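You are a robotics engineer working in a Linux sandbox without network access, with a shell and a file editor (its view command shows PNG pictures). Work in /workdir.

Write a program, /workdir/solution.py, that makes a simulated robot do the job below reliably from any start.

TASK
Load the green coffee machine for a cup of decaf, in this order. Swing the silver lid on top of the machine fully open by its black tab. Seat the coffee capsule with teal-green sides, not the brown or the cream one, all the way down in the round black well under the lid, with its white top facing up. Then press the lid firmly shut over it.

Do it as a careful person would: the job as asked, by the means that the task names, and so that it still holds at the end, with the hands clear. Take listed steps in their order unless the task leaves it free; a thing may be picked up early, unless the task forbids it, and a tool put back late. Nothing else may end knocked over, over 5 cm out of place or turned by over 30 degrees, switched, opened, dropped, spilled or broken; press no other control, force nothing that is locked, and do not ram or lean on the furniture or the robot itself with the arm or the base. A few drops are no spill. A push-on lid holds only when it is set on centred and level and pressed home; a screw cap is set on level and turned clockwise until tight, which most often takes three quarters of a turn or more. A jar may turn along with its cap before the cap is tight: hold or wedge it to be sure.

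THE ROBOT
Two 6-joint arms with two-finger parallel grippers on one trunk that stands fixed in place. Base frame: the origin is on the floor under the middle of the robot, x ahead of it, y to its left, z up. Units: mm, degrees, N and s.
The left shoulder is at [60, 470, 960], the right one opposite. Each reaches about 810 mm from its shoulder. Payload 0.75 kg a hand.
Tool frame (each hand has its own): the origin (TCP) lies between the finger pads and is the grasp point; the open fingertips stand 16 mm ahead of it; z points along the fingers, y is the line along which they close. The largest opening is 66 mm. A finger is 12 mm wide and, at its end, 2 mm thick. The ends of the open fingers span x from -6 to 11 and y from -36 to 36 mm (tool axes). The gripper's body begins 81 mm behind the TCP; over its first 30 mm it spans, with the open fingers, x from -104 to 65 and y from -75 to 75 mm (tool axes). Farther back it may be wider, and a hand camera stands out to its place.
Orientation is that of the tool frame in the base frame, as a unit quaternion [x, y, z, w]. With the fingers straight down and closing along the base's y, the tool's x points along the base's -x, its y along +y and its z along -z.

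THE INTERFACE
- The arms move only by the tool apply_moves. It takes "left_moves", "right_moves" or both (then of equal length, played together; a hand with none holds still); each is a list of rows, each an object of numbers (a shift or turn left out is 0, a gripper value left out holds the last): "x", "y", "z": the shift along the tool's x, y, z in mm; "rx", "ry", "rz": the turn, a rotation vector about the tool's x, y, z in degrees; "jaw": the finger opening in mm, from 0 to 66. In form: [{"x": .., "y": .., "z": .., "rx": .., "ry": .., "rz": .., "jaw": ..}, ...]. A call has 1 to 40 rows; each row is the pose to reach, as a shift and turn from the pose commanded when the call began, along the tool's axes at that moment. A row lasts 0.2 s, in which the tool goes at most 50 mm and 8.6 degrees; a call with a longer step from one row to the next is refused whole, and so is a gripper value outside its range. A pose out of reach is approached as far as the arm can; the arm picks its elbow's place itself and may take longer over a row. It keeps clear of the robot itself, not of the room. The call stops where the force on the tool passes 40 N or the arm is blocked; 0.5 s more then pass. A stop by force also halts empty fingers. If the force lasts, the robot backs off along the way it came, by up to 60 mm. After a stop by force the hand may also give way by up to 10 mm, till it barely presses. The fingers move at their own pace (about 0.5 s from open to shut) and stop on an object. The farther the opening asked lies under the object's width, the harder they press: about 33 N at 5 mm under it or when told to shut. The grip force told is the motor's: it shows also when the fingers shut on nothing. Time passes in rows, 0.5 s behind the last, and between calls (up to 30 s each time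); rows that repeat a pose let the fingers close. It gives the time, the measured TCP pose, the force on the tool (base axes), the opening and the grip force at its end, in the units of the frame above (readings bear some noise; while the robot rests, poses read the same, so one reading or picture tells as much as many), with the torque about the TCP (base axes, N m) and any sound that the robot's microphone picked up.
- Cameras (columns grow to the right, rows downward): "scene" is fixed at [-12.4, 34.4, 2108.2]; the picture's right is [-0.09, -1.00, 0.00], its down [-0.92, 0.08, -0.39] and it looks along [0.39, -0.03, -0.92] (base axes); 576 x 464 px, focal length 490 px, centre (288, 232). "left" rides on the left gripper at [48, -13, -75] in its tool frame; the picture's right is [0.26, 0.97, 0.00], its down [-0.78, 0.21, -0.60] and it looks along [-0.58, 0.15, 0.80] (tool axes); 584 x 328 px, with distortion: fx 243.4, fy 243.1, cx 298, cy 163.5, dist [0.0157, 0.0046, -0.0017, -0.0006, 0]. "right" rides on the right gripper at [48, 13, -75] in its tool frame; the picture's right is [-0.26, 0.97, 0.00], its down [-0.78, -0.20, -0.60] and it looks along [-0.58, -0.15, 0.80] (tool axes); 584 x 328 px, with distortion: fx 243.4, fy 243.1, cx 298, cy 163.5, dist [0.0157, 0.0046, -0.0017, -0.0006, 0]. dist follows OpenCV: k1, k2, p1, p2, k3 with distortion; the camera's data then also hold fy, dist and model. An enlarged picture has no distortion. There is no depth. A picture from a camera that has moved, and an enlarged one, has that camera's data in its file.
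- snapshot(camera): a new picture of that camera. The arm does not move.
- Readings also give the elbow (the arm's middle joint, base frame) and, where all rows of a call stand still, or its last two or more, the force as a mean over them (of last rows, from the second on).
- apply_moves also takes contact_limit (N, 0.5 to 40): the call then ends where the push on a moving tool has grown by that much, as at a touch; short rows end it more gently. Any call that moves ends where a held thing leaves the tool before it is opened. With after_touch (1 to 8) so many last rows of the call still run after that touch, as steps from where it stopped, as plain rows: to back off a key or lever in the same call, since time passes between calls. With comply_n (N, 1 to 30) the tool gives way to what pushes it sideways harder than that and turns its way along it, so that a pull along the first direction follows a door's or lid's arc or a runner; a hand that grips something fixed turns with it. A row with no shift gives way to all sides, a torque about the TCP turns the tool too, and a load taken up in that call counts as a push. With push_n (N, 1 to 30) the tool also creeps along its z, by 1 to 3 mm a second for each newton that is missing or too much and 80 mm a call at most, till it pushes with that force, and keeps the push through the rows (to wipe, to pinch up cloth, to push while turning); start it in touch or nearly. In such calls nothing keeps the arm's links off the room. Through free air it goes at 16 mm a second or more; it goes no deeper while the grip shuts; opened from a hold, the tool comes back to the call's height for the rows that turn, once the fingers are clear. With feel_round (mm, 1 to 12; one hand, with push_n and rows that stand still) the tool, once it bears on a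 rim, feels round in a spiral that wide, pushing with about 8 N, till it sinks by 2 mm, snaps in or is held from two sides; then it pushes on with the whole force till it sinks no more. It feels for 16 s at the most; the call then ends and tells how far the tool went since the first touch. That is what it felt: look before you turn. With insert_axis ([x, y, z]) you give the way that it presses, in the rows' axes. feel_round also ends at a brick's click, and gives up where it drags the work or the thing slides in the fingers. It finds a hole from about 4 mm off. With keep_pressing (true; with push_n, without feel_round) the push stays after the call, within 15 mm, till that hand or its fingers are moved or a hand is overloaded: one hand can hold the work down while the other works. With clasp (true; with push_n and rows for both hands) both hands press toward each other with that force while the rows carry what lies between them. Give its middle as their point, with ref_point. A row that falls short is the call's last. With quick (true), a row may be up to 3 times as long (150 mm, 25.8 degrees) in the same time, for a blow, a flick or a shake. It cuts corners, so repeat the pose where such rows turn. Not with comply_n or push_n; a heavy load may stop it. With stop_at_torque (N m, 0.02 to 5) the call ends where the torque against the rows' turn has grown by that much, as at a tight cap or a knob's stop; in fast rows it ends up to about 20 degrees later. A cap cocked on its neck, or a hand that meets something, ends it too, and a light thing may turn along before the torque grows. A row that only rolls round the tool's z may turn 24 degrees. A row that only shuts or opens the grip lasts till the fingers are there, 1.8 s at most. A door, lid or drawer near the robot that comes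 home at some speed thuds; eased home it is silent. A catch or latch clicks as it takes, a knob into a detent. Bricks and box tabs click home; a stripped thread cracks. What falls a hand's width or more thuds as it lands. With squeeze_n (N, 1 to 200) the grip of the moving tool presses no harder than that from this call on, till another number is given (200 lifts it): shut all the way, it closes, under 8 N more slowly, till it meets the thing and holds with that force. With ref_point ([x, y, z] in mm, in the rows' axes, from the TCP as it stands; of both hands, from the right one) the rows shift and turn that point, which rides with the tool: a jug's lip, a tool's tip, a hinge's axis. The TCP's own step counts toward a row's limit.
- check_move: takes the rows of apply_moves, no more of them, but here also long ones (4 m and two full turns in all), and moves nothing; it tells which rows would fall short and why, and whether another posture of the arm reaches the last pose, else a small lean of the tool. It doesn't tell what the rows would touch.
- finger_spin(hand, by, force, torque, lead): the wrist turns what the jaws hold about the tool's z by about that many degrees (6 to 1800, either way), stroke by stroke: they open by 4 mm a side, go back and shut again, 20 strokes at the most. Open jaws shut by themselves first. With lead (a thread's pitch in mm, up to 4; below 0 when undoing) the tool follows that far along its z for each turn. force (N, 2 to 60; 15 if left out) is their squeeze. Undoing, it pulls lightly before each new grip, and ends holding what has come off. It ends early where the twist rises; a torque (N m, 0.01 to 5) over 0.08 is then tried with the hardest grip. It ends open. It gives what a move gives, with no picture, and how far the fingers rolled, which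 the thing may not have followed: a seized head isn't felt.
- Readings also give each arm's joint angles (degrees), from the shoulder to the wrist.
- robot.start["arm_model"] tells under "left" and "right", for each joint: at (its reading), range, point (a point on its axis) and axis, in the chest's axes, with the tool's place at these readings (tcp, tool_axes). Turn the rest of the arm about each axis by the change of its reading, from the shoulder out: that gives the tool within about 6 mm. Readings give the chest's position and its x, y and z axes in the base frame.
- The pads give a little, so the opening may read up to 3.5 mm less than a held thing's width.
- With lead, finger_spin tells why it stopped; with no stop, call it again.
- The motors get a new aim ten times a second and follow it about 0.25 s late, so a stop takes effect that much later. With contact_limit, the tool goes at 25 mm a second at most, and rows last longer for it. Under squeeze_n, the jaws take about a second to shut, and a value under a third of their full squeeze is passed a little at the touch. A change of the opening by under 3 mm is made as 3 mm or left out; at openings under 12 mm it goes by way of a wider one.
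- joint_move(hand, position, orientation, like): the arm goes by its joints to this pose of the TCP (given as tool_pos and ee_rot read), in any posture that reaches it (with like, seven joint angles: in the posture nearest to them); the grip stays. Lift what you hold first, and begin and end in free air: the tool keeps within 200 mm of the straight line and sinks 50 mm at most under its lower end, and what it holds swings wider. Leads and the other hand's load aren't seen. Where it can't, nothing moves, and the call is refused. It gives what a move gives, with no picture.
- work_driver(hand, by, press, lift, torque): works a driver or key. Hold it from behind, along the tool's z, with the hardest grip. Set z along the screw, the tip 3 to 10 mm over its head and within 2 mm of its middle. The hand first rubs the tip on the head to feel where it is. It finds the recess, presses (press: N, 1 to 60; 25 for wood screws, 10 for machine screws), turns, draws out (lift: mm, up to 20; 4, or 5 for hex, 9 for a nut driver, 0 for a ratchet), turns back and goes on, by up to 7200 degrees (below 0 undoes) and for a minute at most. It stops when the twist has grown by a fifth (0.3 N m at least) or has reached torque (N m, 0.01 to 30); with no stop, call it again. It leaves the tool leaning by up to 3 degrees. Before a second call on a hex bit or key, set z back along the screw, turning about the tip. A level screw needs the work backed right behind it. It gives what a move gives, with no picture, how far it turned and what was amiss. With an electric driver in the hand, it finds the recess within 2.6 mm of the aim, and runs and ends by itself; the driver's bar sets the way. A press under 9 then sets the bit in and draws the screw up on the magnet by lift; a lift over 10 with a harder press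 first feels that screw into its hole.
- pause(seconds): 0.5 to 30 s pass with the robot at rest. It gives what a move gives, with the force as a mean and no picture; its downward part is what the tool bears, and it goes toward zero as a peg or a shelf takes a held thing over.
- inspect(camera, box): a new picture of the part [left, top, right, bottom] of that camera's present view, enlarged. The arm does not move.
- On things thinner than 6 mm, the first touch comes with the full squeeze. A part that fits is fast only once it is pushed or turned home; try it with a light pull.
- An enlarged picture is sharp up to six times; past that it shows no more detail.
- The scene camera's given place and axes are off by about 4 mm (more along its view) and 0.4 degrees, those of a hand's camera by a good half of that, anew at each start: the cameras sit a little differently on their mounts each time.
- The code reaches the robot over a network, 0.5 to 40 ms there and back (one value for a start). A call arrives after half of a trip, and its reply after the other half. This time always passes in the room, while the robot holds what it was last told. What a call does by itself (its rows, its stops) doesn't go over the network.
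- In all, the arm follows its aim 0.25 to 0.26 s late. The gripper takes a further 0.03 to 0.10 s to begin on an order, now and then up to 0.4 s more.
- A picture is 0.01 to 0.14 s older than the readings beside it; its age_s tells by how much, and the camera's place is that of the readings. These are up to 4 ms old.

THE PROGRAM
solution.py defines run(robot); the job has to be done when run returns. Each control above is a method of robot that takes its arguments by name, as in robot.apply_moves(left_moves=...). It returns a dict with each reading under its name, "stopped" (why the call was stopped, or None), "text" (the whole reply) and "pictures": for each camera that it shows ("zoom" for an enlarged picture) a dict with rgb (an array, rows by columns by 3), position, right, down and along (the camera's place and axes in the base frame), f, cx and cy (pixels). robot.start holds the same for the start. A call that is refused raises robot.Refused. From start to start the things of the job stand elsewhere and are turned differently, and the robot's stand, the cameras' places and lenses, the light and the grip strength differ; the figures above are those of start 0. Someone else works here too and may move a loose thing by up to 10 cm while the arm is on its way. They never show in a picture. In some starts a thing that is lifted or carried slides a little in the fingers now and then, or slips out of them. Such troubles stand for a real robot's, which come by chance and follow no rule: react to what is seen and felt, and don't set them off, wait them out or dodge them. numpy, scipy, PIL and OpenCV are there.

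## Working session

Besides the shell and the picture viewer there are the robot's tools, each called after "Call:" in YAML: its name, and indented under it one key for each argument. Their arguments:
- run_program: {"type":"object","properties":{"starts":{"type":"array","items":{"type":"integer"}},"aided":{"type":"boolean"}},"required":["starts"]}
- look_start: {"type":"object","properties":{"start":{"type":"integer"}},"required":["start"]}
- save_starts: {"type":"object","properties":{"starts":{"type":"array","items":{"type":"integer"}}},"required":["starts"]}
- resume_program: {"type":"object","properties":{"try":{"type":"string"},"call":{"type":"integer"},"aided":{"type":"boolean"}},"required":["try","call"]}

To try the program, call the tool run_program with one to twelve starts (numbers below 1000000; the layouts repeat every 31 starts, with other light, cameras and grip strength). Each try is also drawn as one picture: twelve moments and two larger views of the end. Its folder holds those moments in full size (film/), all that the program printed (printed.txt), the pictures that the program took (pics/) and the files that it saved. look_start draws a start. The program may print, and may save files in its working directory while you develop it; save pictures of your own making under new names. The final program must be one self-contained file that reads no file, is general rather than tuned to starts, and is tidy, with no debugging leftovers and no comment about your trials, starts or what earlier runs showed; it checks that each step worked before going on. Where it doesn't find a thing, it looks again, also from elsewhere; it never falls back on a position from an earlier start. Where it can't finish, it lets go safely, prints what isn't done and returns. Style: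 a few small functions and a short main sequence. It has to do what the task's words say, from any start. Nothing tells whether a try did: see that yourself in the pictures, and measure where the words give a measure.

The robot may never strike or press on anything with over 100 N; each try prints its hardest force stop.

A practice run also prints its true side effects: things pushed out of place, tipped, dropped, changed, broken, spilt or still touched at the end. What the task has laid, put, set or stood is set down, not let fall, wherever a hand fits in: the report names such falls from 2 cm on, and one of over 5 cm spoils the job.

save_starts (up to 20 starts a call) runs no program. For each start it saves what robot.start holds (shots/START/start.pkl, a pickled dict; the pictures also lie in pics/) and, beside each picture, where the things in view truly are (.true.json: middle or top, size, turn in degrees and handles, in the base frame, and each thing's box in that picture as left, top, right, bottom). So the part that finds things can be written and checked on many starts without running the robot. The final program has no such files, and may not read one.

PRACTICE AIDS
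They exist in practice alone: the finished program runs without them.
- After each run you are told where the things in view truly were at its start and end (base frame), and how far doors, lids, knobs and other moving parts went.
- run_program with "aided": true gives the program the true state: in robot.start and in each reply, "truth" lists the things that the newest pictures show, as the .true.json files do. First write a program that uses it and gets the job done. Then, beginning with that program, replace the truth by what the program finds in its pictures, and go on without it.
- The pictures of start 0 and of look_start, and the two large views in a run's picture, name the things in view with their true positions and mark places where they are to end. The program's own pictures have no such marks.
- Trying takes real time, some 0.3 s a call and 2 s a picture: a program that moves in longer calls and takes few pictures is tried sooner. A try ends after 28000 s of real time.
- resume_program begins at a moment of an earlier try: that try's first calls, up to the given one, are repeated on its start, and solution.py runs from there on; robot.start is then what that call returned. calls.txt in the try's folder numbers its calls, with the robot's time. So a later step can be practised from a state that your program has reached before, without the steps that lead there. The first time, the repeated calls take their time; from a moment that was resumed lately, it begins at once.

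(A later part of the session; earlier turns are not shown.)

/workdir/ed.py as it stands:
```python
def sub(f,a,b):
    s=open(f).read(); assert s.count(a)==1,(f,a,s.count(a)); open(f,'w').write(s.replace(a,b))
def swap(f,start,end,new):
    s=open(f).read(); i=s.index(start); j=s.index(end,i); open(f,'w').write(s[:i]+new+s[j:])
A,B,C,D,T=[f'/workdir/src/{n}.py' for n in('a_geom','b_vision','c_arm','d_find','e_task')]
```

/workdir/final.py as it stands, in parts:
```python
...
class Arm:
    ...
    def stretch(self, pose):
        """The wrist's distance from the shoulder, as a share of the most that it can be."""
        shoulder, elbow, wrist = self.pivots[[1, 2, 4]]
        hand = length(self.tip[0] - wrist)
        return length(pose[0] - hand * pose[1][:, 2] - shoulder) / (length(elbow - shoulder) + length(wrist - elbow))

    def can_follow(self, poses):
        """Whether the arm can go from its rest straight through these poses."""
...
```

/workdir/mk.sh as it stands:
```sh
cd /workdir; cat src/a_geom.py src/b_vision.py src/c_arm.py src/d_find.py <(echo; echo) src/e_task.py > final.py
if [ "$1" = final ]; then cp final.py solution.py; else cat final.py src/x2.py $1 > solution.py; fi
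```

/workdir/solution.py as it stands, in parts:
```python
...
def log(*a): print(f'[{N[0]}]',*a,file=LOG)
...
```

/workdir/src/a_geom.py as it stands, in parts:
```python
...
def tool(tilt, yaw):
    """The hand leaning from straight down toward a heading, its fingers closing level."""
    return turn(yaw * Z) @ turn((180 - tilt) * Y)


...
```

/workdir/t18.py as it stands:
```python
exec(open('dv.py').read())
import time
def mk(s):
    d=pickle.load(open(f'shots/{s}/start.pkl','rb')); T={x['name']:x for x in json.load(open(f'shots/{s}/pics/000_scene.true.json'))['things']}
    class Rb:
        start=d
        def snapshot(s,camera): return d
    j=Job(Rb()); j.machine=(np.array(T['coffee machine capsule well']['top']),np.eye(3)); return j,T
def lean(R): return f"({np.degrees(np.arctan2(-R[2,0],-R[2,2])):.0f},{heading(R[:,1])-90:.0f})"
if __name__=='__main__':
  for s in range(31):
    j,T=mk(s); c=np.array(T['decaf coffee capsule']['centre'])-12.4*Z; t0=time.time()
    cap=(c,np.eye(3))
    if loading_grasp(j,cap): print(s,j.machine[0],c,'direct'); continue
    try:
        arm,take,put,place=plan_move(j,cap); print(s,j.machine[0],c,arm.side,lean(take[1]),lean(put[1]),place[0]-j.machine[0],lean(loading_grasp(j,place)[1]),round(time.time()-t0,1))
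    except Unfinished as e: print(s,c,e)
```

```bash
cd /workdir && python3 - <<'E'
exec(open('t18.py').read().split("if __name__")[0])
j,T=mk(0)
for arm,p,t,y in ((j.right,(250,-400,1200),5,20),(j.right,(230,-260,1200),5,50),(j.left,(250,330,1280),5,-50),(j.left,(250,330,1200),5,-50),(j.left,(230,300,1200),5,-50),(j.left,(220,260,1200),5,-50)):
    pose=np.array(p,float),tool(t,y); print(arm.side,p,round(arm.stretch(pose),2),arm.can_follow([pose]))
E
cat src/e_task.py
```

```text
right (250, -400, 1200) 0.79 True
right (230, -260, 1200) 0.84 True
left (250, 330, 1280) 0.93 False
left (250, 330, 1200) 0.81 True
left (230, 300, 1200) 0.81 True
left (220, 260, 1200) 0.83 True
# ---------------------------------------------------------------- handling the capsule

PINCH = np.array([2.0, 0.0, 9.0])
FINGERTIP = np.array([0.0, 0.0, 16.0])
MOST_STRETCH = 0.93
LOADING_TILT = 54
CAPSULE_SPACE = block((-45, 45), (-45, 45), (-30, 50), 1)
HAND = np.array([(x, y, z) for z, xs, ys in ((16, (0,), (-36, 36)), (-40, (-25, 25), (-62, 62)), (-90, (-35, 35), (-75, 75)),
                                             (-80, (-110, 70), (-35, 35)), (-200, (-50, 50), (-50, 50)))
                 for x in xs for y in ys])


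def holding(point, R, offset=PINCH):
    """The pose that puts a point of the hand at a place."""
    return point - R @ offset, R


def backed(pose, distance):
    return pose[0] - distance * pose[1][:, 2], pose[1]


def raised(pose, distance):
    return pose[0] + distance * Z, pose[1]


def is_upright(pose):
    return pose[1][2, 2] > 0.9


def sight(arm, shape, pose, space, limit, sway=3, is_round=False):
    """Look at a thing with the hand camera, and correct the arm's readings by where it shows.
    A round thing tells nothing of a turn about its axis."""
    view = arm.look(placed(pose, space))
    if arm.held:
        view.hide(placed(composed(arm.pose, arm.held), drum(CAPSULE_RADIUS + 3, -3, CAPSULE_HEIGHT + 3)))
    rolls = [(pose[0], turn(roll * view.axes[:, 2]) @ pose[1]) for roll in ((0,) if limit < 20 else (0, -5, 5, -10, 10))]
    seen, _ = max((slide(view, shape, start, int(view.f[0] / 4)) for start in rolls), key=lambda trial: trial[1])
    seen, share = fit(view, shape, seen, (15, 15, 15, sway, sway, sway))
    if is_round:
        seen = seen[0], turn(np.degrees(np.cross(pose[1][:, 2], seen[1][:, 2]))) @ pose[1]
    if share < 0.55 or length(seen[0] - pose[0]) > limit:
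        raise Unfinished(f"the {arm.side} hand's camera does not show the thing where it was")
    arm.correct(seen, pose)
    return view, seen


def check_hold(arm):
    """Measure how the capsule sits between the fingers: it may have slid or swivelled."""
    view, fits = arm.look(placed(composed(arm.pose, arm.held), CAPSULE_SPACE)), []
    for R in (turn(angle * Y) for angle in (0, -25, 25, -50, 50)):
        start = composed(arm.pose, composed(holding(PINCH, R), arm.held))
        start, _ = slide(view, CAPSULE_SIDE, start, int(view.f[0] / 6))
        fits.append(fit(view, CAPSULE_SIDE, start, (6, 6, 6, 15, 15, 15)))
        if fits[-1][1] > 0.85:
            break
    seen, share = max(fits, key=lambda trial: trial[1])
    if share < 0.6:
        arm.grip(0)
        raise Unfinished(f"the capsule does not sit well in the {arm.side} hand")
    arm.held = within_frame(arm.pose, seen)


def foot_shows(arm):
    """Whether the hand camera sees the held capsule's side down to its foot."""
    pose = composed(arm.pose, arm.held)
    view, foot = arm.look(placed(pose, CAPSULE_SPACE)), placed(pose, circle(CAPSULE_FOOT, 3))
    return view.sample(GREEN, foot)[length(foot - view.eye).argmin()] > 0.4


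def pick(arm, capsule, grasp):
    """Close in on the capsule along the fingers, looking again at each stop; grip and lift it."""
    shape = CAPSULE_SHAPE if is_upright(capsule) else CAPSULE_SHAPE[:1]
    arm.via(*backed(grasp, 110), jaw=OPEN)
    if not is_teal(*sight(arm, shape, capsule, 1.4 * CAPSULE_SPACE, 45, 5, is_round=True)):
        raise Unfinished("this capsule is not the teal one")
    for distance, within, sway in ((60, 5, 2), (25, 3, 0.3), (0, 2, 0.3), (0, 2, 0.3)):
        arm.go(*backed(grasp, distance), within=within, step=10)
        sight(arm, shape, capsule, CAPSULE_SPACE, 15, sway, is_round=True)
        if length(arm.pose[0] - grasp[0]) < 2.5:
            break
    if length(arm.pose[0] - grasp[0]) > 5:
        raise Unfinished(f"the {arm.side} hand does not get to the capsule")
    arm.grip(0, squeeze_n=12)
    arm.held = within_frame(arm.pose, capsule)
    arm.source = capsule, grasp, list(arm.trail), (arm.shift, arm.twist)
    arm.go(*raised(grasp, 30), step=8)
    arm.trail.pop()


def release(arm):
    arm.held = None
    arm.grip(arm.gap + 10)


def set_down(arm, place, R):
    """Lower the capsule until it bears on the counter where it is to rest, and let it go."""
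    def over(height):
        spot = underside(placed(place, CAPSULE_POINTS))
        return spot + height * Z - underside(placed(arm.held, CAPSULE_POINTS) @ R.T), R
    arm.go(*over(30), within=5)
    with contextlib.suppress(Unfinished):
        check_hold(arm)
    if arm.held:
        arm.go(*over(-3), within=4, step=6, tries=2)
        release(arm)
        arm.grip(OPEN)


def put_back(arm):
    """Set the held capsule down where it was taken from."""
    capsule, grasp, trail, correction = arm.source
    arm.back_out()
    arm.shift, arm.twist = correction
    arm.go(*raised(grasp, 45))
    arm.trail = list(trail)
    set_down(arm, capsule, grasp[1])


# ---------------------------------------------------------------- the job

class Job:
    """The two arms, and the machine as it was last seen."""

    def __init__(self, robot):
        self.robot = robot
        self.left = Arm(robot, "left", (np.array([280.0, 380, 1230]), tool(45, -20)))
        self.right = Arm(robot, "right", (np.array([250.0, -560, 1160]), tool(10, -10)))
        self.machine, self.lid, self.correction = None, 0.0, (np.zeros(3), np.eye(3))

    def at(self, *point):
        return placed(self.machine, point)

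    def facing(self, tilt, yaw=0):
        return self.machine[1] @ tool(tilt, yaw)

    def leaning(self, point, tilt, yaw, offset=PINCH):
        """The left hand's pose at a point of the machine, leaning no more than its reach demands."""
        poses = [holding(self.at(*point), self.facing(t, yaw), offset) for t in np.arange(tilt, 80)]
        return next((pose for pose in poses if self.left.stretch(pose) < MOST_STRETCH), poses[-1])

    @property
    def porch(self):
        """A pose before the machine that the left hand passes between the counter and the top."""
        return self.leaning((-125, -45, 25), 54, -15)

    def way_in(self, arm):
        """The poses that an arm passes between its rest and the counter."""
        return [self.porch] if arm is self.left else []

    def is_clear(self, poses):
        """Whether the hand keeps clear of the machine on its way through these poses."""
        points = (np.vstack([placed(pose, HAND) for pose in route(poses)]) - self.machine[0]) @ self.machine[1]
        return np.maximum(MACHINE_SPACE.min(0) - points, points - MACHINE_SPACE.max(0))[:, :2].max(1).min() > 12

    def rest(self):
        for arm in (self.left, self.right):
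            if arm.held:
                put_back(arm)
            arm.retire()

    def search(self, find, name):
        """Look for a thing with the scene camera, then with the hand cameras from place to place.
        find takes a wide picture and the means to enlarge a part of it."""
        found = find(overview(self.robot), functools.partial(enlarged, self.robot))
        for arm, point, yaw in ((self.right, (250, -400, 1200), 20), (self.right, (230, -260, 1200), 50),
                                (self.left, (250, 330, 1280), -50)):
            if not found:
                arm.go(np.array(point, float), tool(5, yaw))
                found = find(arm.look(), arm.look)
                arm.retire()
        if not found:
            raise Unfinished(f"{name} is not to be seen")
        return found

    def survey(self):
        """Find the machine and the angle of its lid; give the picture of the lid."""
        height = self.machine and self.machine[0][2]
        self.machine = self.search(lambda wide, _: find_machine(self.robot, wide, self.lid, height), "the coffee machine")
        view = enlarged(self.robot, placed(self.machine, LID_SPACE))
        self.lid = lid_angle(view, self.machine)
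        return view

    def sight_machine(self, limit=15):
        return sight(self.left, machine_shape(self.lid), self.machine, LID_SPACE, limit)

    def face_machine(self):
        """Bring the left hand before the machine and measure its place from there."""
        self.left.via(*self.leaning((-125, 5, 80), 58, -10), jaw=OPEN)
        self.sight_machine(45)
        self.correction = self.left.shift, self.left.twist

    def at_tab(self, angle, back=0):
        """The pose with one finger on either face of the tab, the lid being at an angle."""
        R = turn(-angle * X) @ turn(8 * Y) @ turn(90 * X) @ tool(90, 0)
        return backed((self.at(*swung((-14, -49, 38), angle)), self.machine[1] @ R), back)

    def swing(self, end):
        """Take the tab loosely between the fingers and lead it round the hinge to an angle,
        pulling more briskly while its catch holds."""
        arm, start = self.left, self.lid
        arm.via(*self.at_tab(start, 100), jaw=36)
        self.sight_machine(25)
        arm.go(*self.at_tab(start, 55), within=4)
        self.sight_machine()
        arm.go(*self.at_tab(start, 35), jaw=22, within=2.5)
        if not arm.go(*self.at_tab(start), step=6, within=6, tries=2):
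            raise Unfinished("the fingers do not get round the tab")
        beyond, pace = end + 7 * np.sign(end - start), 5
        for angle in np.linspace(start, beyond, int(abs(end - start) / 15) + 2)[1:]:
            pace = 5 if arm.go(*self.at_tab(angle), step=pace, within=7, tries=2) else 2 * pace
            if pace > 20:
                raise Unfinished("the lid does not follow the fingers")
        self.lid = end
        arm.go(*self.at_tab(end), step=5)
        arm.go(*self.at_tab(end, 60), step=12)
        arm.trail.pop()
        arm.go(*self.at_tab(end, 100))


def open_lid(job):
    for _ in range(3):
        job.survey()
        if job.lid > LID_OPEN - 3:
            return
        job.face_machine()
        job.swing(LID_OPEN)
        job.left.retire()
    raise Unfinished("the lid does not stay open")


def find_capsule(job, wide, enlarge):
    """Look closely at every likely spot on the counter that an arm can reach."""
    counter = job.machine[0][2] - MACHINE_HEIGHT
    for spot in capsule_spots(wide, counter):
        if min(length(spot - arm.pivots[1]) for arm in (job.left, job.right)) < 800:
            capsule = examine(enlarge(placed((spot, np.eye(3)), CAPSULE_SPACE)), spot)
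            if capsule:
                return raised(capsule, counter - placed(capsule, CAPSULE_POINTS)[:, 2].min())


def grasps(job, arm, capsule, tilt, height=18):
    """The easiest ways to grip the capsule across its axis with the hand at a tilt, by the
    angle that the fingers then make with that axis."""
    axis = capsule[1][:, 2]
    point = placed(capsule, (height if axis[2] > -0.7 else CAPSULE_HEIGHT - height) * Z)
    radial, options, found = heading(point - arm.pivots[1]), [], {}
    for yaw in radial + np.arange(-170, 180, 10) if abs(axis[2]) > 0.7 else heading(axis) + np.array([0, 180]):
        grasp = holding(point, tool(tilt, yaw))
        stretch = max(arm.stretch(pose) for pose in (grasp, backed(grasp, 110)))
        angle = (tilt + 90 * round(np.arctan2(axis @ turn(yaw * Z)[:, 0], axis[2]) * 2 / np.pi)) % 360
        if stretch < MOST_STRETCH:
            options.append((abs(yaw - radial) / 200 + max(stretch, 0.8), angle, grasp))
    for _, angle, grasp in sorted(options, key=lambda option: option[0]):
        way = [*job.way_in(arm), backed(grasp, 110), grasp, raised(grasp, 30), *job.way_in(arm)]
        if angle not in found and job.is_clear(way) and arm.can_follow(way):
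            found[angle] = grasp
    return found


def loading_grasp(job, capsule):
    """A way for the left hand to take the capsule that also serves at the well, if there is one."""
    return grasps(job, job.left, capsule, LOADING_TILT, 21).get(LOADING_TILT)


def carry_way(arm, take, put):
    """The way from one grasp to another, by a pose in which the wrist is not rolled."""
    middle = (take[0] + put[0]) / 2
    tilt = np.degrees(np.arccos(-(take[1][2, 2] + put[1][2, 2]) / 2))
    return [raised(pose, 45) for pose in (take, (middle, tool(tilt, heading(middle - arm.pivots[1]))), put)]


def plan_move(job, capsule):
    """The first of the fewest moves that stand the capsule on a bare spot from which it can be
    loaded: the arm, its grasps before and after, and the capsule's new pose. A move that ends
    at another tilt than it began with tips the capsule over."""
    bare = bareness(overview(job.robot), job.machine, capsule)
    spots = [job.at(x, y, -MACHINE_HEIGHT) for y in (-175, -200, -150, -280, -360) for x in (-105, -125, -85)]
    places = [pose for spot in spots if bare(spot + np.vstack([circle(20, 0), circle(45, 0)])) > 0.9
              for pose in resting_poses(spot)] + [capsule]

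    @functools.cache
    def holds(k):
        return {(arm, angle): grasp for arm in (job.right, job.left) for tilt in (33, 45, 50, 9, -40)
                for angle, grasp in grasps(job, arm, places[k], tilt).items()}
    others = range(len(places) - 1)
    goals = [k for k in others if is_upright(places[k]) and loading_grasp(job, places[k])]
    for _ in range(3):
        for k, ((arm, angle), take) in itertools.product(goals, holds(-1).items()):
            put = holds(k).get((arm, angle))
            if put:
                way = carry_way(arm, take, put)
                if job.is_clear(way) and arm.can_follow([*job.way_in(arm), *way]):
                    return arm, take, put, places[k]
        useful = {hold for k in goals for hold in holds(k)}
        strain = {k: min((hold[0].stretch(holds(k)[hold]) for hold in useful & holds(k).keys()), default=1) for k in others}
        goals = sorted((k for k in others if strain[k] < 1), key=strain.get)
    raise Unfinished("the capsule is out of reach")


def fetch(job, arm, capsule, grasp):
    for pose in job.way_in(arm):
        arm.via(*pose)
    pick(arm, capsule, grasp)


def bring_near(job, capsule):
    arm, take, put, place = plan_move(job, capsule)
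    fetch(job, arm, capsule, take)
    for pose in carry_way(arm, take, put):
        arm.go(*pose)
    arm.trail.append(raised(backed(put, 60), 40))
    set_down(arm, place, put[1])


def over_well(job, x, height):
    """The pose that holds the capsule's foot over a point, as upright as the arm's reach allows."""
    foot, axes = job.left.held
    R = job.leaning((0, 0, 60), np.clip(np.degrees(np.arctan2(-axes[0, 2], -axes[2, 2])), 50, 70), 2)[1]
    if (R @ axes)[2, 2] < 0.83:
        raise Unfinished("the capsule hangs askew in the hand")
    lowest = (CAPSULE_POINTS @ (R @ axes).T)[:, 2].min()
    return holding(job.at(x, 0, height - lowest), R, foot)


def insert(job):
    """Carry the held capsule over the well and lower it until the fingers near the rim.
    Let go only if it went down freely and the well's wall hides its foot."""
    arm = job.left
    arm.go(*job.porch)
    arm.shift, arm.twist = job.correction
    check_hold(arm)
    arm.via(*over_well(job, -110, 45))
    for x in (-75, -50):
        arm.go(*over_well(job, x, 40), within=4)
        job.sight_machine(25)
    arm.go(*over_well(job, -5, 44), within=4)
    check_hold(arm)
    above, R = over_well(job, 0, WELL_HEIGHT + 6)
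    low = np.array([*above[:2], holding(job.at(0, 0, WELL_HEIGHT + 4), R)[0][2]])
    arm.go(above, R, within=2)
    if arm.go(low, R, within=11, step=4, tries=1) and not foot_shows(arm):
        arm.go(low, R, within=2.5, step=4, tries=1)
        release(arm)
    arm.go(above + 5 * Z, R, step=8)
    if arm.held:
        raise Unfinished("the capsule does not go into the well")


def is_seated(view, machine):
    """Whether a picture from above shows the capsule's white top, level, at its place in the well."""
    seen, _ = slide(view, CAPSULE_SHAPE[1:], machine, int(8 * view.f[0] / view.depth(machine[0])))
    seen, share = fit(view, CAPSULE_SHAPE[1:], seen, (5, 5, 0.1, 0.1, 0.1, 0.1), (6, 4, 4))
    top = placed(seen, circle(15, CAPSULE_HEIGHT))
    white = np.median(view.sample(WHITE, top)) > 0.6 and np.median(view.sample(GREEN, top)) < 0.2
    return white and share > 0.7 and length(seen[0] - machine[0]) < 8


def load_capsule(job):
    for _ in range(6):
        if is_seated(job.survey(), job.machine):
            return
        capsule = job.search(functools.partial(find_capsule, job), "the teal capsule")
        grasp = loading_grasp(job, capsule)
        if grasp:
            fetch(job, job.left, capsule, grasp)
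            insert(job)
        else:
            bring_near(job, capsule)
        job.rest()
    raise Unfinished("the capsule does not come to sit in the well")


def shut_lid(job):
    arm = job.left
    job.survey()
    job.face_machine()
    if job.lid > 15:
        job.swing(0)
    job.lid = 0
    press = job.leaning((0, -44, 42), 50, -10, FINGERTIP)
    arm.go(*raised(backed(press, 70), 10), jaw=OPEN)
    job.sight_machine(25)
    arm.go(*raised(press, 25), jaw=0, within=4)
    arm.go(*raised(press, 6), step=6, within=4, tries=2)
    arm.send([raised(arm.aim, -depth) for depth in (*range(6, 48, 6), 48, 48, 48, 48, 32, 16, 0)])
    arm.go(*raised(press, 35))
    arm.go(*job.leaning((-90, -20, 45), 60, -5), jaw=OPEN)
    view, seen = job.sight_machine()
    if lid_angle(view, seen) > 2:
        raise Unfinished("the lid does not stay shut")


def attempt(job, step, tries):
    """Do a step, starting afresh from the arms' rests after any trouble; tell whether it got done."""
    for _ in range(tries):
        try:
            job.rest()
            step(job)
            return True
        except (Unfinished, job.robot.Refused) as trouble:
            print(f"{step.__name__}: {trouble}")
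    return False


def run(robot):
    job = Job(robot)
    steps = [(open_lid, 3, "open the lid"), (load_capsule, 6, "seat the capsule"), (shut_lid, 3, "shut the lid")]
    while steps and attempt(job, *steps[0][:2]):
        steps.pop(0)
    attempt(job, Job.rest, 2)
    print("Not done: " + ", ".join(step[2] for step in steps) if steps else "The machine is loaded and shut.")
```

```bash
cd /workdir && python3 - <<'E'
from ed import *
sub(T,'(self.left, (250, 330, 1280), -50)','(self.left, (220, 280, 1210), -50)')
E
bash mk.sh && python3 -c "import ast;ast.parse(open('solution.py').read())" && cat > lg3.sh <<'E'
for d in /workdir/runs/$1_start*; do echo "== $(basename $d)"; grep -E "FAILS|release left|stopped st|thud" $d/log.txt | grep -v -E "pick FAILS|insert FAILS the capsule has" | sed 's/lid [0-9.]* W/W/; s/(the readings.*//; s/gap .* axis/ax/; s/est \[[^]]*\]//; s/hand.s camera does.*was//' | cut -c1-170; done
E
```

```text
(no output)
```

Call:
run_program:
  starts: [100,101,102,103,104,105,106,107,108,109]
  aided: true

```text
start 100: the program ran to its end; ended at 189 s after 162 calls; force stops 1, the hardest at 40 N; side effects: none; picture: runs/020_start100/film.png
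truly, at the start (base frame, mm): coffee machine lid middle [440.0, 51.0, 1173.0], turned to -0.0 degrees (shut 0.0, open 100.0); decaf coffee capsule middle [334.0, -370.0, 948.0], turned 71.0 degrees; coffee machine capsule well top [440.0, 55.0, 1136.0], turned 0.0 degrees; coffee machine plug middle [340.0, 323.0, 1026.0], turned 0.0 degrees; coffee machine cord middle [356.0, 277.0, 951.0]; coffee machine small cup key middle [410.0, 170.0, 1138.0], slid to -0.0 (shut 0.0, open 2.0); coffee machine large cup key middle [470.0, 170.0, 1138.0], slid to -0.0 (shut 0.0, open 2.0); coffee machine middle [497.0, 105.0, 1052.0], turned 0.0 degrees; stirring spoon middle [480.0, -160.0, 940.0], turned -165.0 degrees; coffee machine tank middle [568.0, 170.0, 1034.0], turned 0.0 degrees; milk frother plug middle [680.0, 323.0, 1026.0], turned 0.0 degrees; wrapped shortbread middle [570.0, -180.0, 943.0], turned -150.0 degrees
truly, at the end (base frame, mm): coffee machine lid middle [440.0, 52.0, 1173.0], turned to -0.0 degrees (shut 0.0, open 100.0); coffee machine capsule well top [440.0, 55.0, 1136.0], turned 0.0 degrees; coffee machine plug middle [340.0, 323.0, 1026.0], turned 0.0 degrees; coffee machine small cup key middle [410.0, 170.0, 1138.0], slid to -0.0 (shut 0.0, open 2.0); coffee machine large cup key middle [470.0, 170.0, 1138.0], slid to -0.0 (shut 0.0, open 2.0); coffee machine cord middle [356.0, 277.0, 951.0]; coffee machine middle [497.0, 105.0, 1052.0], turned 0.0 degrees; coffee machine tank middle [568.0, 170.0, 1034.0], turned 0.0 degrees
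truly, parts that move: coffee machine lid turns from 0 (shut) to 100 (open) degrees: -0 at the start, -0 to 100 on the way, -0 at the end; coffee machine small cup key slides from 0 (shut) to 2 (open) mm: -0 at the start, -0 to -0 on the way, -0 at the end; coffee machine large cup key slides from 0 (shut) to 2 (open) mm: -0 at the start, -0 to -0 on the way, -0 at the end; milk frother start key slides from 0 (shut) to 2 (open) mm: -0 at the start, -0 to -0 on the way, -0 at the end
shut_lid: the left hand's camera does not show the thing where it was
The machine is loaded and shut.

start 101: the program ran to its end; ended at 171 s after 145 calls; force stops 0; side effects: none; picture: runs/020_start101/film.png
truly, at the start (base frame, mm): coffee machine lid middle [490.0, 51.0, 1173.0], turned to -0.0 degrees (shut 0.0, open 100.0); decaf coffee capsule middle [380.0, -367.0, 948.0], turned -143.0 degrees; coffee machine capsule well top [490.0, 55.0, 1136.0], turned 0.0 degrees; coffee machine cord middle [406.0, 277.0, 951.0]; coffee machine small cup key middle [460.0, 170.0, 1138.0], slid to -0.0 (shut 0.0, open 2.0); coffee machine large cup key middle [520.0, 170.0, 1138.0], slid to -0.0 (shut 0.0, open 2.0); coffee machine middle [547.0, 105.0, 1052.0], turned 0.0 degrees; stirring spoon middle [530.0, -160.0, 940.0], turned -165.0 degrees
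truly, at the end (base frame, mm): coffee machine lid middle [490.0, 51.0, 1173.0], turned to -0.0 degrees (shut 0.0, open 100.0); decaf coffee capsule middle [490.0, 55.0, 1148.0], turned -72.0 degrees; coffee machine capsule well top [490.0, 55.0, 1136.0], turned 0.0 degrees; coffee machine small cup key middle [460.0, 170.0, 1138.0], slid to -0.0 (shut 0.0, open 2.0); coffee machine cord middle [406.0, 277.0, 951.0]; coffee machine large cup key middle [520.0, 170.0, 1138.0], slid to -0.0 (shut 0.0, open 2.0); coffee machine middle [547.0, 105.0, 1052.0], turned 0.0 degrees
truly, parts that move: coffee machine lid turns from 0 (shut) to 100 (open) degrees: -0 at the start, -0 to 100 on the way, -0 at the end; coffee machine small cup key slides from 0 (shut) to 2 (open) mm: -0 at the start, -0 to -0 on the way, -0 at the end; coffee machine large cup key slides from 0 (shut) to 2 (open) mm: -0 at the start, -0 to -0 on the way, -0 at the end; milk frother start key slides from 0 (shut) to 2 (open) mm: -0 at the start, -0 to -0 on the way, -0 at the end
The machine is loaded and shut.

start 102: the program ran to its end; ended at 173 s after 145 calls; force stops 0; side effects: none; picture: runs/020_start102/film.png
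truly, at the start (base frame, mm): coffee machine lid middle [440.0, 51.0, 1173.0], turned to -0.0 degrees (shut 0.0, open 100.0); decaf coffee capsule middle [447.0, -319.0, 948.0], turned -145.0 degrees; coffee machine capsule well top [440.0, 55.0, 1136.0], turned 0.0 degrees; coffee machine plug middle [340.0, 323.0, 1026.0], turned 0.0 degrees; coffee machine cord middle [356.0, 277.0, 951.0]; coffee machine small cup key middle [410.0, 170.0, 1138.0], slid to -0.0 (shut 0.0, open 2.0); coffee machine large cup key middle [470.0, 170.0, 1138.0], slid to -0.0 (shut 0.0, open 2.0); coffee machine middle [497.0, 105.0, 1052.0], turned 0.0 degrees; stirring spoon middle [480.0, -160.0, 940.0], turned -165.0 degrees; coffee machine tank middle [568.0, 170.0, 1034.0], turned 0.0 degrees; milk frother plug middle [680.0, 323.0, 1026.0], turned 0.0 degrees
truly, at the end (base frame, mm): coffee machine lid middle [438.0, 51.0, 1173.0], turned to -0.0 degrees (shut 0.0, open 100.0); coffee machine capsule well top [438.0, 55.0, 1136.0], turned -1.0 degrees; coffee machine plug middle [340.0, 323.0, 1026.0], turned 0.0 degrees; coffee machine small cup key middle [409.0, 170.0, 1138.0], slid to -0.0 (shut 0.0, open 2.0); coffee machine large cup key middle [469.0, 170.0, 1138.0], slid to -0.0 (shut 0.0, open 2.0); coffee machine cord middle [356.0, 277.0, 951.0]; coffee machine middle [496.0, 104.0, 1052.0], turned -1.0 degrees; coffee machine tank middle [567.0, 169.0, 1034.0], turned -1.0 degrees
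truly, parts that move: coffee machine lid turns from 0 (shut) to 100 (open) degrees: -0 at the start, -0 to 100 on the way, -0 at the end; coffee machine small cup key slides from 0 (shut) to 2 (open) mm: -0 at the start, -0 to -0 on the way, -0 at the end; coffee machine large cup key slides from 0 (shut) to 2 (open) mm: -0 at the start, -0 to -0 on the way, -0 at the end; milk frother start key slides from 0 (shut) to 2 (open) mm: -0 at the start, -0 to -0 on the way, -0 at the end
The machine is loaded and shut.

start 103: the program ran to its end; ended at 167 s after 144 calls; force stops 1, the hardest at 40 N; side effects: none; picture: runs/020_start103/film.png
truly, at the start (base frame, mm): coffee machine lid middle [440.0, 51.0, 1173.0], turned to -0.0 degrees (shut 0.0, open 100.0); decaf coffee capsule middle [441.0, -330.0, 948.0], turned 43.0 degrees; coffee machine capsule well top [440.0, 55.0, 1136.0], turned 0.0 degrees; coffee machine plug middle [340.0, 323.0, 1026.0], turned 0.0 degrees; coffee machine cord middle [356.0, 277.0, 951.0]; coffee machine small cup key middle [410.0, 170.0, 1138.0], slid to -0.0 (shut 0.0, open 2.0); coffee machine large cup key middle [470.0, 170.0, 1138.0], slid to -0.0 (shut 0.0, open 2.0); coffee machine middle [497.0, 105.0, 1052.0], turned 0.0 degrees; stirring spoon middle [480.0, -160.0, 940.0], turned -165.0 degrees; coffee machine tank middle [568.0, 170.0, 1034.0], turned 0.0 degrees; milk frother plug middle [680.0, 323.0, 1026.0], turned 0.0 degrees
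truly, at the end (base frame, mm): coffee machine lid middle [441.0, 51.0, 1173.0], turned to -0.0 degrees (shut 0.0, open 100.0); coffee machine capsule well top [440.0, 54.0, 1136.0], turned 0.0 degrees; coffee machine plug middle [340.0, 323.0, 1026.0], turned 0.0 degrees; coffee machine small cup key middle [410.0, 169.0, 1138.0], slid to -0.0 (shut 0.0, open 2.0); coffee machine large cup key middle [470.0, 170.0, 1138.0], slid to -0.0 (shut 0.0, open 2.0); coffee machine cord middle [356.0, 276.0, 951.0]; coffee machine middle [498.0, 105.0, 1052.0], turned 0.0 degrees; coffee machine tank middle [568.0, 170.0, 1034.0], turned 0.0 degrees
truly, parts that move: coffee machine lid turns from 0 (shut) to 100 (open) degrees: -0 at the start, -0 to 100 on the way, -0 at the end; coffee machine small cup key slides from 0 (shut) to 2 (open) mm: -0 at the start, -0 to -0 on the way, -0 at the end; coffee machine large cup key slides from 0 (shut) to 2 (open) mm: -0 at the start, -0 to -0 on the way, -0 at the end
The machine is loaded and shut.

start 104: the program ran to its end; ended at 173 s after 143 calls; force stops 0; side effects: none; picture: runs/020_start104/film.png
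truly, at the start (base frame, mm): coffee machine lid middle [440.0, 101.0, 1173.0], turned to -0.0 degrees (shut 0.0, open 100.0); decaf coffee capsule middle [332.0, -320.0, 948.0], turned -161.0 degrees; coffee machine capsule well top [440.0, 105.0, 1136.0], turned 0.0 degrees; coffee machine plug middle [340.0, 373.0, 1026.0], turned 0.0 degrees; coffee machine cord middle [356.0, 327.0, 951.0]; coffee machine small cup key middle [410.0, 220.0, 1138.0], slid to -0.0 (shut 0.0, open 2.0); coffee machine large cup key middle [470.0, 220.0, 1138.0], slid to -0.0 (shut 0.0, open 2.0); coffee machine middle [497.0, 155.0, 1052.0], turned 0.0 degrees; coffee machine tank middle [568.0, 220.0, 1034.0], turned 0.0 degrees; milk frother plug middle [680.0, 373.0, 1026.0], turned 0.0 degrees
truly, at the end (base frame, mm): coffee machine lid middle [438.0, 103.0, 1173.0], turned to -0.0 degrees (shut 0.0, open 100.0); coffee machine capsule well top [438.0, 107.0, 1136.0], turned 0.0 degrees; coffee machine plug middle [340.0, 373.0, 1026.0], turned 0.0 degrees; coffee machine small cup key middle [409.0, 222.0, 1138.0], slid to -0.0 (shut 0.0, open 2.0); coffee machine large cup key middle [469.0, 221.0, 1138.0], slid to -0.0 (shut 0.0, open 2.0); coffee machine cord middle [355.0, 327.0, 951.0]; coffee machine middle [496.0, 156.0, 1052.0], turned 0.0 degrees; coffee machine tank middle [567.0, 220.0, 1034.0], turned 0.0 degrees
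truly, parts that move: coffee machine lid turns from 0 (shut) to 100 (open) degrees: -0 at the start, -0 to 100 on the way, -0 at the end; coffee machine small cup key slides from 0 (shut) to 2 (open) mm: -0 at the start, -0 to -0 on the way, -0 at the end; coffee machine large cup key slides from 0 (shut) to 2 (open) mm: -0 at the start, -0 to -0 on the way, -0 at the end; milk frother start key slides from 0 (shut) to 2 (open) mm: -0 at the start, -0 to -0 on the way, -0 at the end
The machine is loaded and shut.

start 105: the program ran to its end; ended at 167 s after 141 calls; force stops 0; side effects: none; picture: runs/020_start105/film.png
truly, at the start (base frame, mm): coffee machine lid middle [440.0, 51.0, 1173.0], turned to -0.0 degrees (shut 0.0, open 100.0); decaf coffee capsule middle [407.0, -356.0, 948.0], turned -118.0 degrees; coffee machine capsule well top [440.0, 55.0, 1136.0], turned 0.0 degrees; coffee machine plug middle [340.0, 323.0, 1026.0], turned 0.0 degrees; coffee machine cord middle [356.0, 277.0, 951.0]; coffee machine small cup key middle [410.0, 170.0, 1138.0], slid to -0.0 (shut 0.0, open 2.0); coffee machine large cup key middle [470.0, 170.0, 1138.0], slid to -0.0 (shut 0.0, open 2.0); coffee machine middle [497.0, 105.0, 1052.0], turned 0.0 degrees; stirring spoon middle [480.0, -160.0, 940.0], turned -165.0 degrees; coffee machine tank middle [568.0, 170.0, 1034.0], turned 0.0 degrees; milk frother plug middle [680.0, 323.0, 1026.0], turned 0.0 degrees
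truly, at the end (base frame, mm): coffee machine lid middle [441.0, 50.0, 1173.0], turned to -0.0 degrees (shut 0.0, open 100.0); decaf coffee capsule middle [438.0, 55.0, 1148.0], turned -39.0 degrees; coffee machine capsule well top [441.0, 54.0, 1136.0], turned 0.0 degrees; coffee machine plug middle [340.0, 323.0, 1026.0], turned 0.0 degrees; coffee machine small cup key middle [410.0, 169.0, 1138.0], slid to -0.0 (shut 0.0, open 2.0); coffee machine large cup key middle [470.0, 169.0, 1138.0], slid to -0.0 (shut 0.0, open 2.0); coffee machine cord middle [356.0, 276.0, 951.0]; coffee machine middle [498.0, 104.0, 1052.0], turned 0.0 degrees; coffee machine tank middle [568.0, 170.0, 1034.0], turned 0.0 degrees
truly, parts that move: coffee machine lid turns from 0 (shut) to 100 (open) degrees: -0 at the start, -0 to 100 on the way, -0 at the end; coffee machine small cup key slides from 0 (shut) to 2 (open) mm: -0 at the start, -0 to -0 on the way, -0 at the end; coffee machine large cup key slides from 0 (shut) to 2 (open) mm: -0 at the start, -0 to -0 on the way, -0 at the end
The machine is loaded and shut.

start 106: the program ran to its end; ended at 196 s after 161 calls; force stops 0; side effects: none; picture: runs/020_start106/film.png
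truly, at the start (base frame, mm): coffee machine lid middle [490.0, 101.0, 1173.0], turned to -0.0 degrees (shut 0.0, open 100.0); decaf coffee capsule middle [549.0, -294.0, 948.0], turned -112.0 degrees; coffee machine capsule well top [490.0, 105.0, 1136.0], turned 0.0 degrees; coffee machine plug middle [390.0, 373.0, 1026.0], turned 0.0 degrees; coffee machine cord middle [406.0, 327.0, 951.0]; coffee machine small cup key middle [460.0, 220.0, 1138.0], slid to -0.0 (shut 0.0, open 2.0); coffee machine large cup key middle [520.0, 220.0, 1138.0], slid to -0.0 (shut 0.0, open 2.0); coffee machine middle [547.0, 155.0, 1052.0], turned 0.0 degrees; coffee machine tank middle [618.0, 220.0, 1034.0], turned 0.0 degrees
truly, at the end (base frame, mm): coffee machine lid middle [490.0, 101.0, 1173.0], turned to -0.0 degrees (shut 0.0, open 100.0); decaf coffee capsule middle [489.0, 106.0, 1148.0], turned -16.0 degrees; coffee machine capsule well top [490.0, 105.0, 1136.0], turned 0.0 degrees; coffee machine plug middle [390.0, 373.0, 1026.0], turned 0.0 degrees; coffee machine small cup key middle [460.0, 220.0, 1138.0], slid to -0.0 (shut 0.0, open 2.0); coffee machine large cup key middle [520.0, 220.0, 1138.0], slid to -0.0 (shut 0.0, open 2.0); coffee machine cord middle [406.0, 327.0, 951.0]; coffee machine middle [547.0, 155.0, 1052.0], turned 0.0 degrees; coffee machine tank middle [618.0, 220.0, 1034.0], turned 0.0 degrees
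truly, parts that move: coffee machine lid turns from 0 (shut) to 100 (open) degrees: -0 at the start, -0 to 100 on the way, -0 at the end; coffee machine small cup key slides from 0 (shut) to 2 (open) mm: -0 at the start, -0 to -0 on the way, -0 at the end; coffee machine large cup key slides from 0 (shut) to 2 (open) mm: -0 at the start, -0 to -0 on the way, -0 at the end; milk frother start key slides from 0 (shut) to 2 (open) mm: -0 at the start, -0 to -0 on the way, -0 at the end
load_capsule: the left hand's camera does not show the thing where it was
The machine is loaded and shut.

start 107: the program ran to its end; ended at 185 s after 158 calls; force stops 0; side effects: none; picture: runs/020_start107/film.png
truly, at the start (base frame, mm): coffee machine lid middle [440.0, 51.0, 1173.0], turned to -0.0 degrees (shut 0.0, open 100.0); decaf coffee capsule middle [354.0, -392.0, 948.0], turned -104.0 degrees; coffee machine capsule well top [440.0, 55.0, 1136.0], turned 0.0 degrees; coffee machine plug middle [340.0, 323.0, 1026.0], turned 0.0 degrees; coffee machine cord middle [356.0, 277.0, 951.0]; coffee machine small cup key middle [410.0, 170.0, 1138.0], slid to -0.0 (shut 0.0, open 2.0); coffee machine large cup key middle [470.0, 170.0, 1138.0], slid to -0.0 (shut 0.0, open 2.0); coffee machine middle [497.0, 105.0, 1052.0], turned 0.0 degrees; stirring spoon middle [480.0, -160.0, 940.0], turned -165.0 degrees; coffee machine tank middle [568.0, 170.0, 1034.0], turned 0.0 degrees; milk frother plug middle [680.0, 323.0, 1026.0], turned 0.0 degrees; wrapped shortbread middle [570.0, -180.0, 943.0], turned -150.0 degrees
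truly, at the end (base frame, mm): coffee machine lid middle [440.0, 52.0, 1173.0], turned to -0.0 degrees (shut 0.0, open 100.0); coffee machine capsule well top [440.0, 55.0, 1136.0], turned 0.0 degrees; coffee machine plug middle [340.0, 323.0, 1026.0], turned 0.0 degrees; coffee machine small cup key middle [410.0, 171.0, 1138.0], slid to -0.0 (shut 0.0, open 2.0); coffee machine large cup key middle [470.0, 170.0, 1138.0], slid to -0.0 (shut 0.0, open 2.0); coffee machine cord middle [356.0, 277.0, 951.0]; coffee machine middle [497.0, 105.0, 1052.0], turned 0.0 degrees; coffee machine tank middle [568.0, 170.0, 1034.0], turned 0.0 degrees
truly, parts that move: coffee machine lid turns from 0 (shut) to 100 (open) degrees: -0 at the start, -0 to 100 on the way, -0 at the end; coffee machine small cup key slides from 0 (shut) to 2 (open) mm: -0 at the start, -0 to -0 on the way, -0 at the end; coffee machine large cup key slides from 0 (shut) to 2 (open) mm: -0 at the start, -0 to -0 on the way, -0 at the end; milk frother start key slides from 0 (shut) to 2 (open) mm: -0 at the start, -0 to -0 on the way, -0 at the end
shut_lid: the left hand's camera does not show the thing where it was
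The machine is loaded and shut.

start 108: the program ran to its end; ended at 269 s after 223 calls; force stops 0; side effects: none; picture: runs/020_start108/film.png
truly, at the start (base frame, mm): coffee machine lid middle [440.0, 51.0, 1173.0], turned to -0.0 degrees (shut 0.0, open 100.0); decaf coffee capsule middle [348.0, -409.0, 948.0], turned 147.0 degrees; coffee machine capsule well top [440.0, 55.0, 1136.0], turned 0.0 degrees; coffee machine plug middle [340.0, 323.0, 1026.0], turned 0.0 degrees; coffee machine cord middle [356.0, 277.0, 951.0]; coffee machine small cup key middle [410.0, 170.0, 1138.0], slid to -0.0 (shut 0.0, open 2.0); coffee machine large cup key middle [470.0, 170.0, 1138.0], slid to -0.0 (shut 0.0, open 2.0); coffee machine middle [497.0, 105.0, 1052.0], turned 0.0 degrees; stirring spoon middle [480.0, -160.0, 940.0], turned -165.0 degrees; coffee machine tank middle [568.0, 170.0, 1034.0], turned 0.0 degrees; milk frother plug middle [680.0, 323.0, 1026.0], turned 0.0 degrees
truly, at the end (base frame, mm): coffee machine lid middle [440.0, 51.0, 1173.0], turned to -0.0 degrees (shut 0.0, open 100.0); decaf coffee capsule middle [439.0, 56.0, 1148.0], turned -138.0 degrees; coffee machine capsule well top [440.0, 55.0, 1136.0], turned 0.0 degrees; coffee machine plug middle [340.0, 323.0, 1026.0], turned 0.0 degrees; coffee machine small cup key middle [410.0, 170.0, 1138.0], slid to -0.0 (shut 0.0, open 2.0); coffee machine large cup key middle [470.0, 170.0, 1138.0], slid to -0.0 (shut 0.0, open 2.0); coffee machine cord middle [356.0, 277.0, 951.0]; coffee machine middle [497.0, 105.0, 1052.0], turned 0.0 degrees; coffee machine tank middle [568.0, 170.0, 1034.0], turned 0.0 degrees
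truly, parts that move: coffee machine lid turns from 0 (shut) to 100 (open) degrees: -0 at the start, -0 to 100 on the way, -0 at the end; coffee machine small cup key slides from 0 (shut) to 2 (open) mm: -0 at the start, -0 to -0 on the way, -0 at the end; coffee machine large cup key slides from 0 (shut) to 2 (open) mm: -0 at the start, -0 to -0 on the way, -0 at the end; milk frother start key slides from 0 (shut) to 2 (open) mm: -0 at the start, -0 to -0 on the way, -0 at the end
The machine is loaded and shut.

start 109: the program ran to its end; ended at 178 s after 156 calls; force stops 0; side effects: none; picture: runs/020_start109/film.png
truly, at the start (base frame, mm): coffee machine lid middle [440.0, 51.0, 1173.0], turned to -0.0 degrees (shut 0.0, open 100.0); decaf coffee capsule middle [287.0, -282.0, 948.0], turned -128.0 degrees; coffee machine capsule well top [440.0, 55.0, 1136.0], turned 0.0 degrees; coffee machine plug middle [340.0, 323.0, 1026.0], turned 0.0 degrees; coffee machine cord middle [356.0, 277.0, 951.0]; coffee machine small cup key middle [410.0, 170.0, 1138.0], slid to -0.0 (shut 0.0, open 2.0); coffee machine large cup key middle [470.0, 170.0, 1138.0], slid to -0.0 (shut 0.0, open 2.0); coffee machine middle [497.0, 105.0, 1052.0], turned 0.0 degrees; stirring spoon middle [480.0, -160.0, 940.0], turned -165.0 degrees; coffee machine tank middle [568.0, 170.0, 1034.0], turned 0.0 degrees; milk frother plug middle [680.0, 323.0, 1026.0], turned 0.0 degrees
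truly, at the end (base frame, mm): coffee machine lid middle [440.0, 52.0, 1173.0], turned to -0.0 degrees (shut 0.0, open 100.0); coffee machine capsule well top [440.0, 55.0, 1136.0], turned 0.0 degrees; coffee machine plug middle [340.0, 323.0, 1026.0], turned 0.0 degrees; coffee machine small cup key middle [410.0, 170.0, 1138.0], slid to -0.0 (shut 0.0, open 2.0); coffee machine large cup key middle [470.0, 170.0, 1138.0], slid to -0.0 (shut 0.0, open 2.0); coffee machine cord middle [356.0, 277.0, 951.0]; coffee machine middle [497.0, 105.0, 1052.0], turned 0.0 degrees; coffee machine tank middle [568.0, 170.0, 1034.0], turned 0.0 degrees
truly, parts that move: coffee machine lid turns from 0 (shut) to 100 (open) degrees: -0 at the start, -0 to 100 on the way, -0 at the end; coffee machine small cup key slides from 0 (shut) to 2 (open) mm: -0 at the start, -0 to -0 on the way, -0 at the end; coffee machine large cup key slides from 0 (shut) to 2 (open) mm: -0 at the start, -0 to -0 on the way, -0 at the end
load_capsule: the right hand's camera does not show the thing where it was
The machine is loaded and shut.
```

```bash
cd /workdir; bash lg3.sh 020
```

```text
== 020_start100
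[98] release left ax [-0.76, -0.03, -0.65]  | cap [439, 56, 1165] t11 W [440, 55, 1136]
[137]    ! apply_moves stopped stopped in row 7 (left hand): the force on the tool passed its limit at 40 N 
[140] sight FAILS the left  0.69 cap [442, 55, 1148] t0 lid -0.0 W [440, 55, 1136]
== 020_start101
[98] release left ax [-0.76, -0.02, -0.66]  | cap [487, 55, 1164] t20 W [490, 55, 1136]
== 020_start102
[97] release left ax [-0.75, -0.07, -0.65]  | cap [436, 56, 1165] t12 W [439, 55, 1136]
== 020_start103
[97] release left ax [-0.78, -0.02, -0.62]  | cap [441, 54, 1161] t8 W [440, 55, 1136]
[138]    ! apply_moves stopped stopped in row 7 (left hand): the force on the tool passed its limit at 40 N 
== 020_start104
[97] release left ax [-0.8, -0.01, -0.6]  | cap [440, 107, 1165] t2 W [440, 105, 1136]
== 020_start105
[93] release left ax [-0.8, -0.02, -0.59]  | cap [437, 55, 1166] t9 W [440, 55, 1136]
== 020_start106
[74] sight FAILS the left  0.3 cap [354, -122, 948] t0 W [490, 105, 1136]
[116] release left ax [-0.78, -0.02, -0.63]  | cap [489, 106, 1160] t3 W [490, 105, 1136]
== 020_start107
[101] release left ax [-0.75, -0.01, -0.66]  | cap [440, 56, 1162] t9 W [440, 55, 1136]
[137] sight FAILS the left  0.49 cap [445, 57, 1148] t0 lid -0.0 W [440, 55, 1136]
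== 020_start108
[142] release left ax [-0.74, -0.04, -0.67]  | cap [437, 55, 1165] t16 W [440, 55, 1136]
== 020_start109
[43] sight FAILS the right  1.0 cap [325, -322, 948] t0 W [440, 55, 1136]
[111] release left ax [-0.75, -0.01, -0.67]  | cap [438, 55, 1162] t12 W [440, 55, 1136]
```

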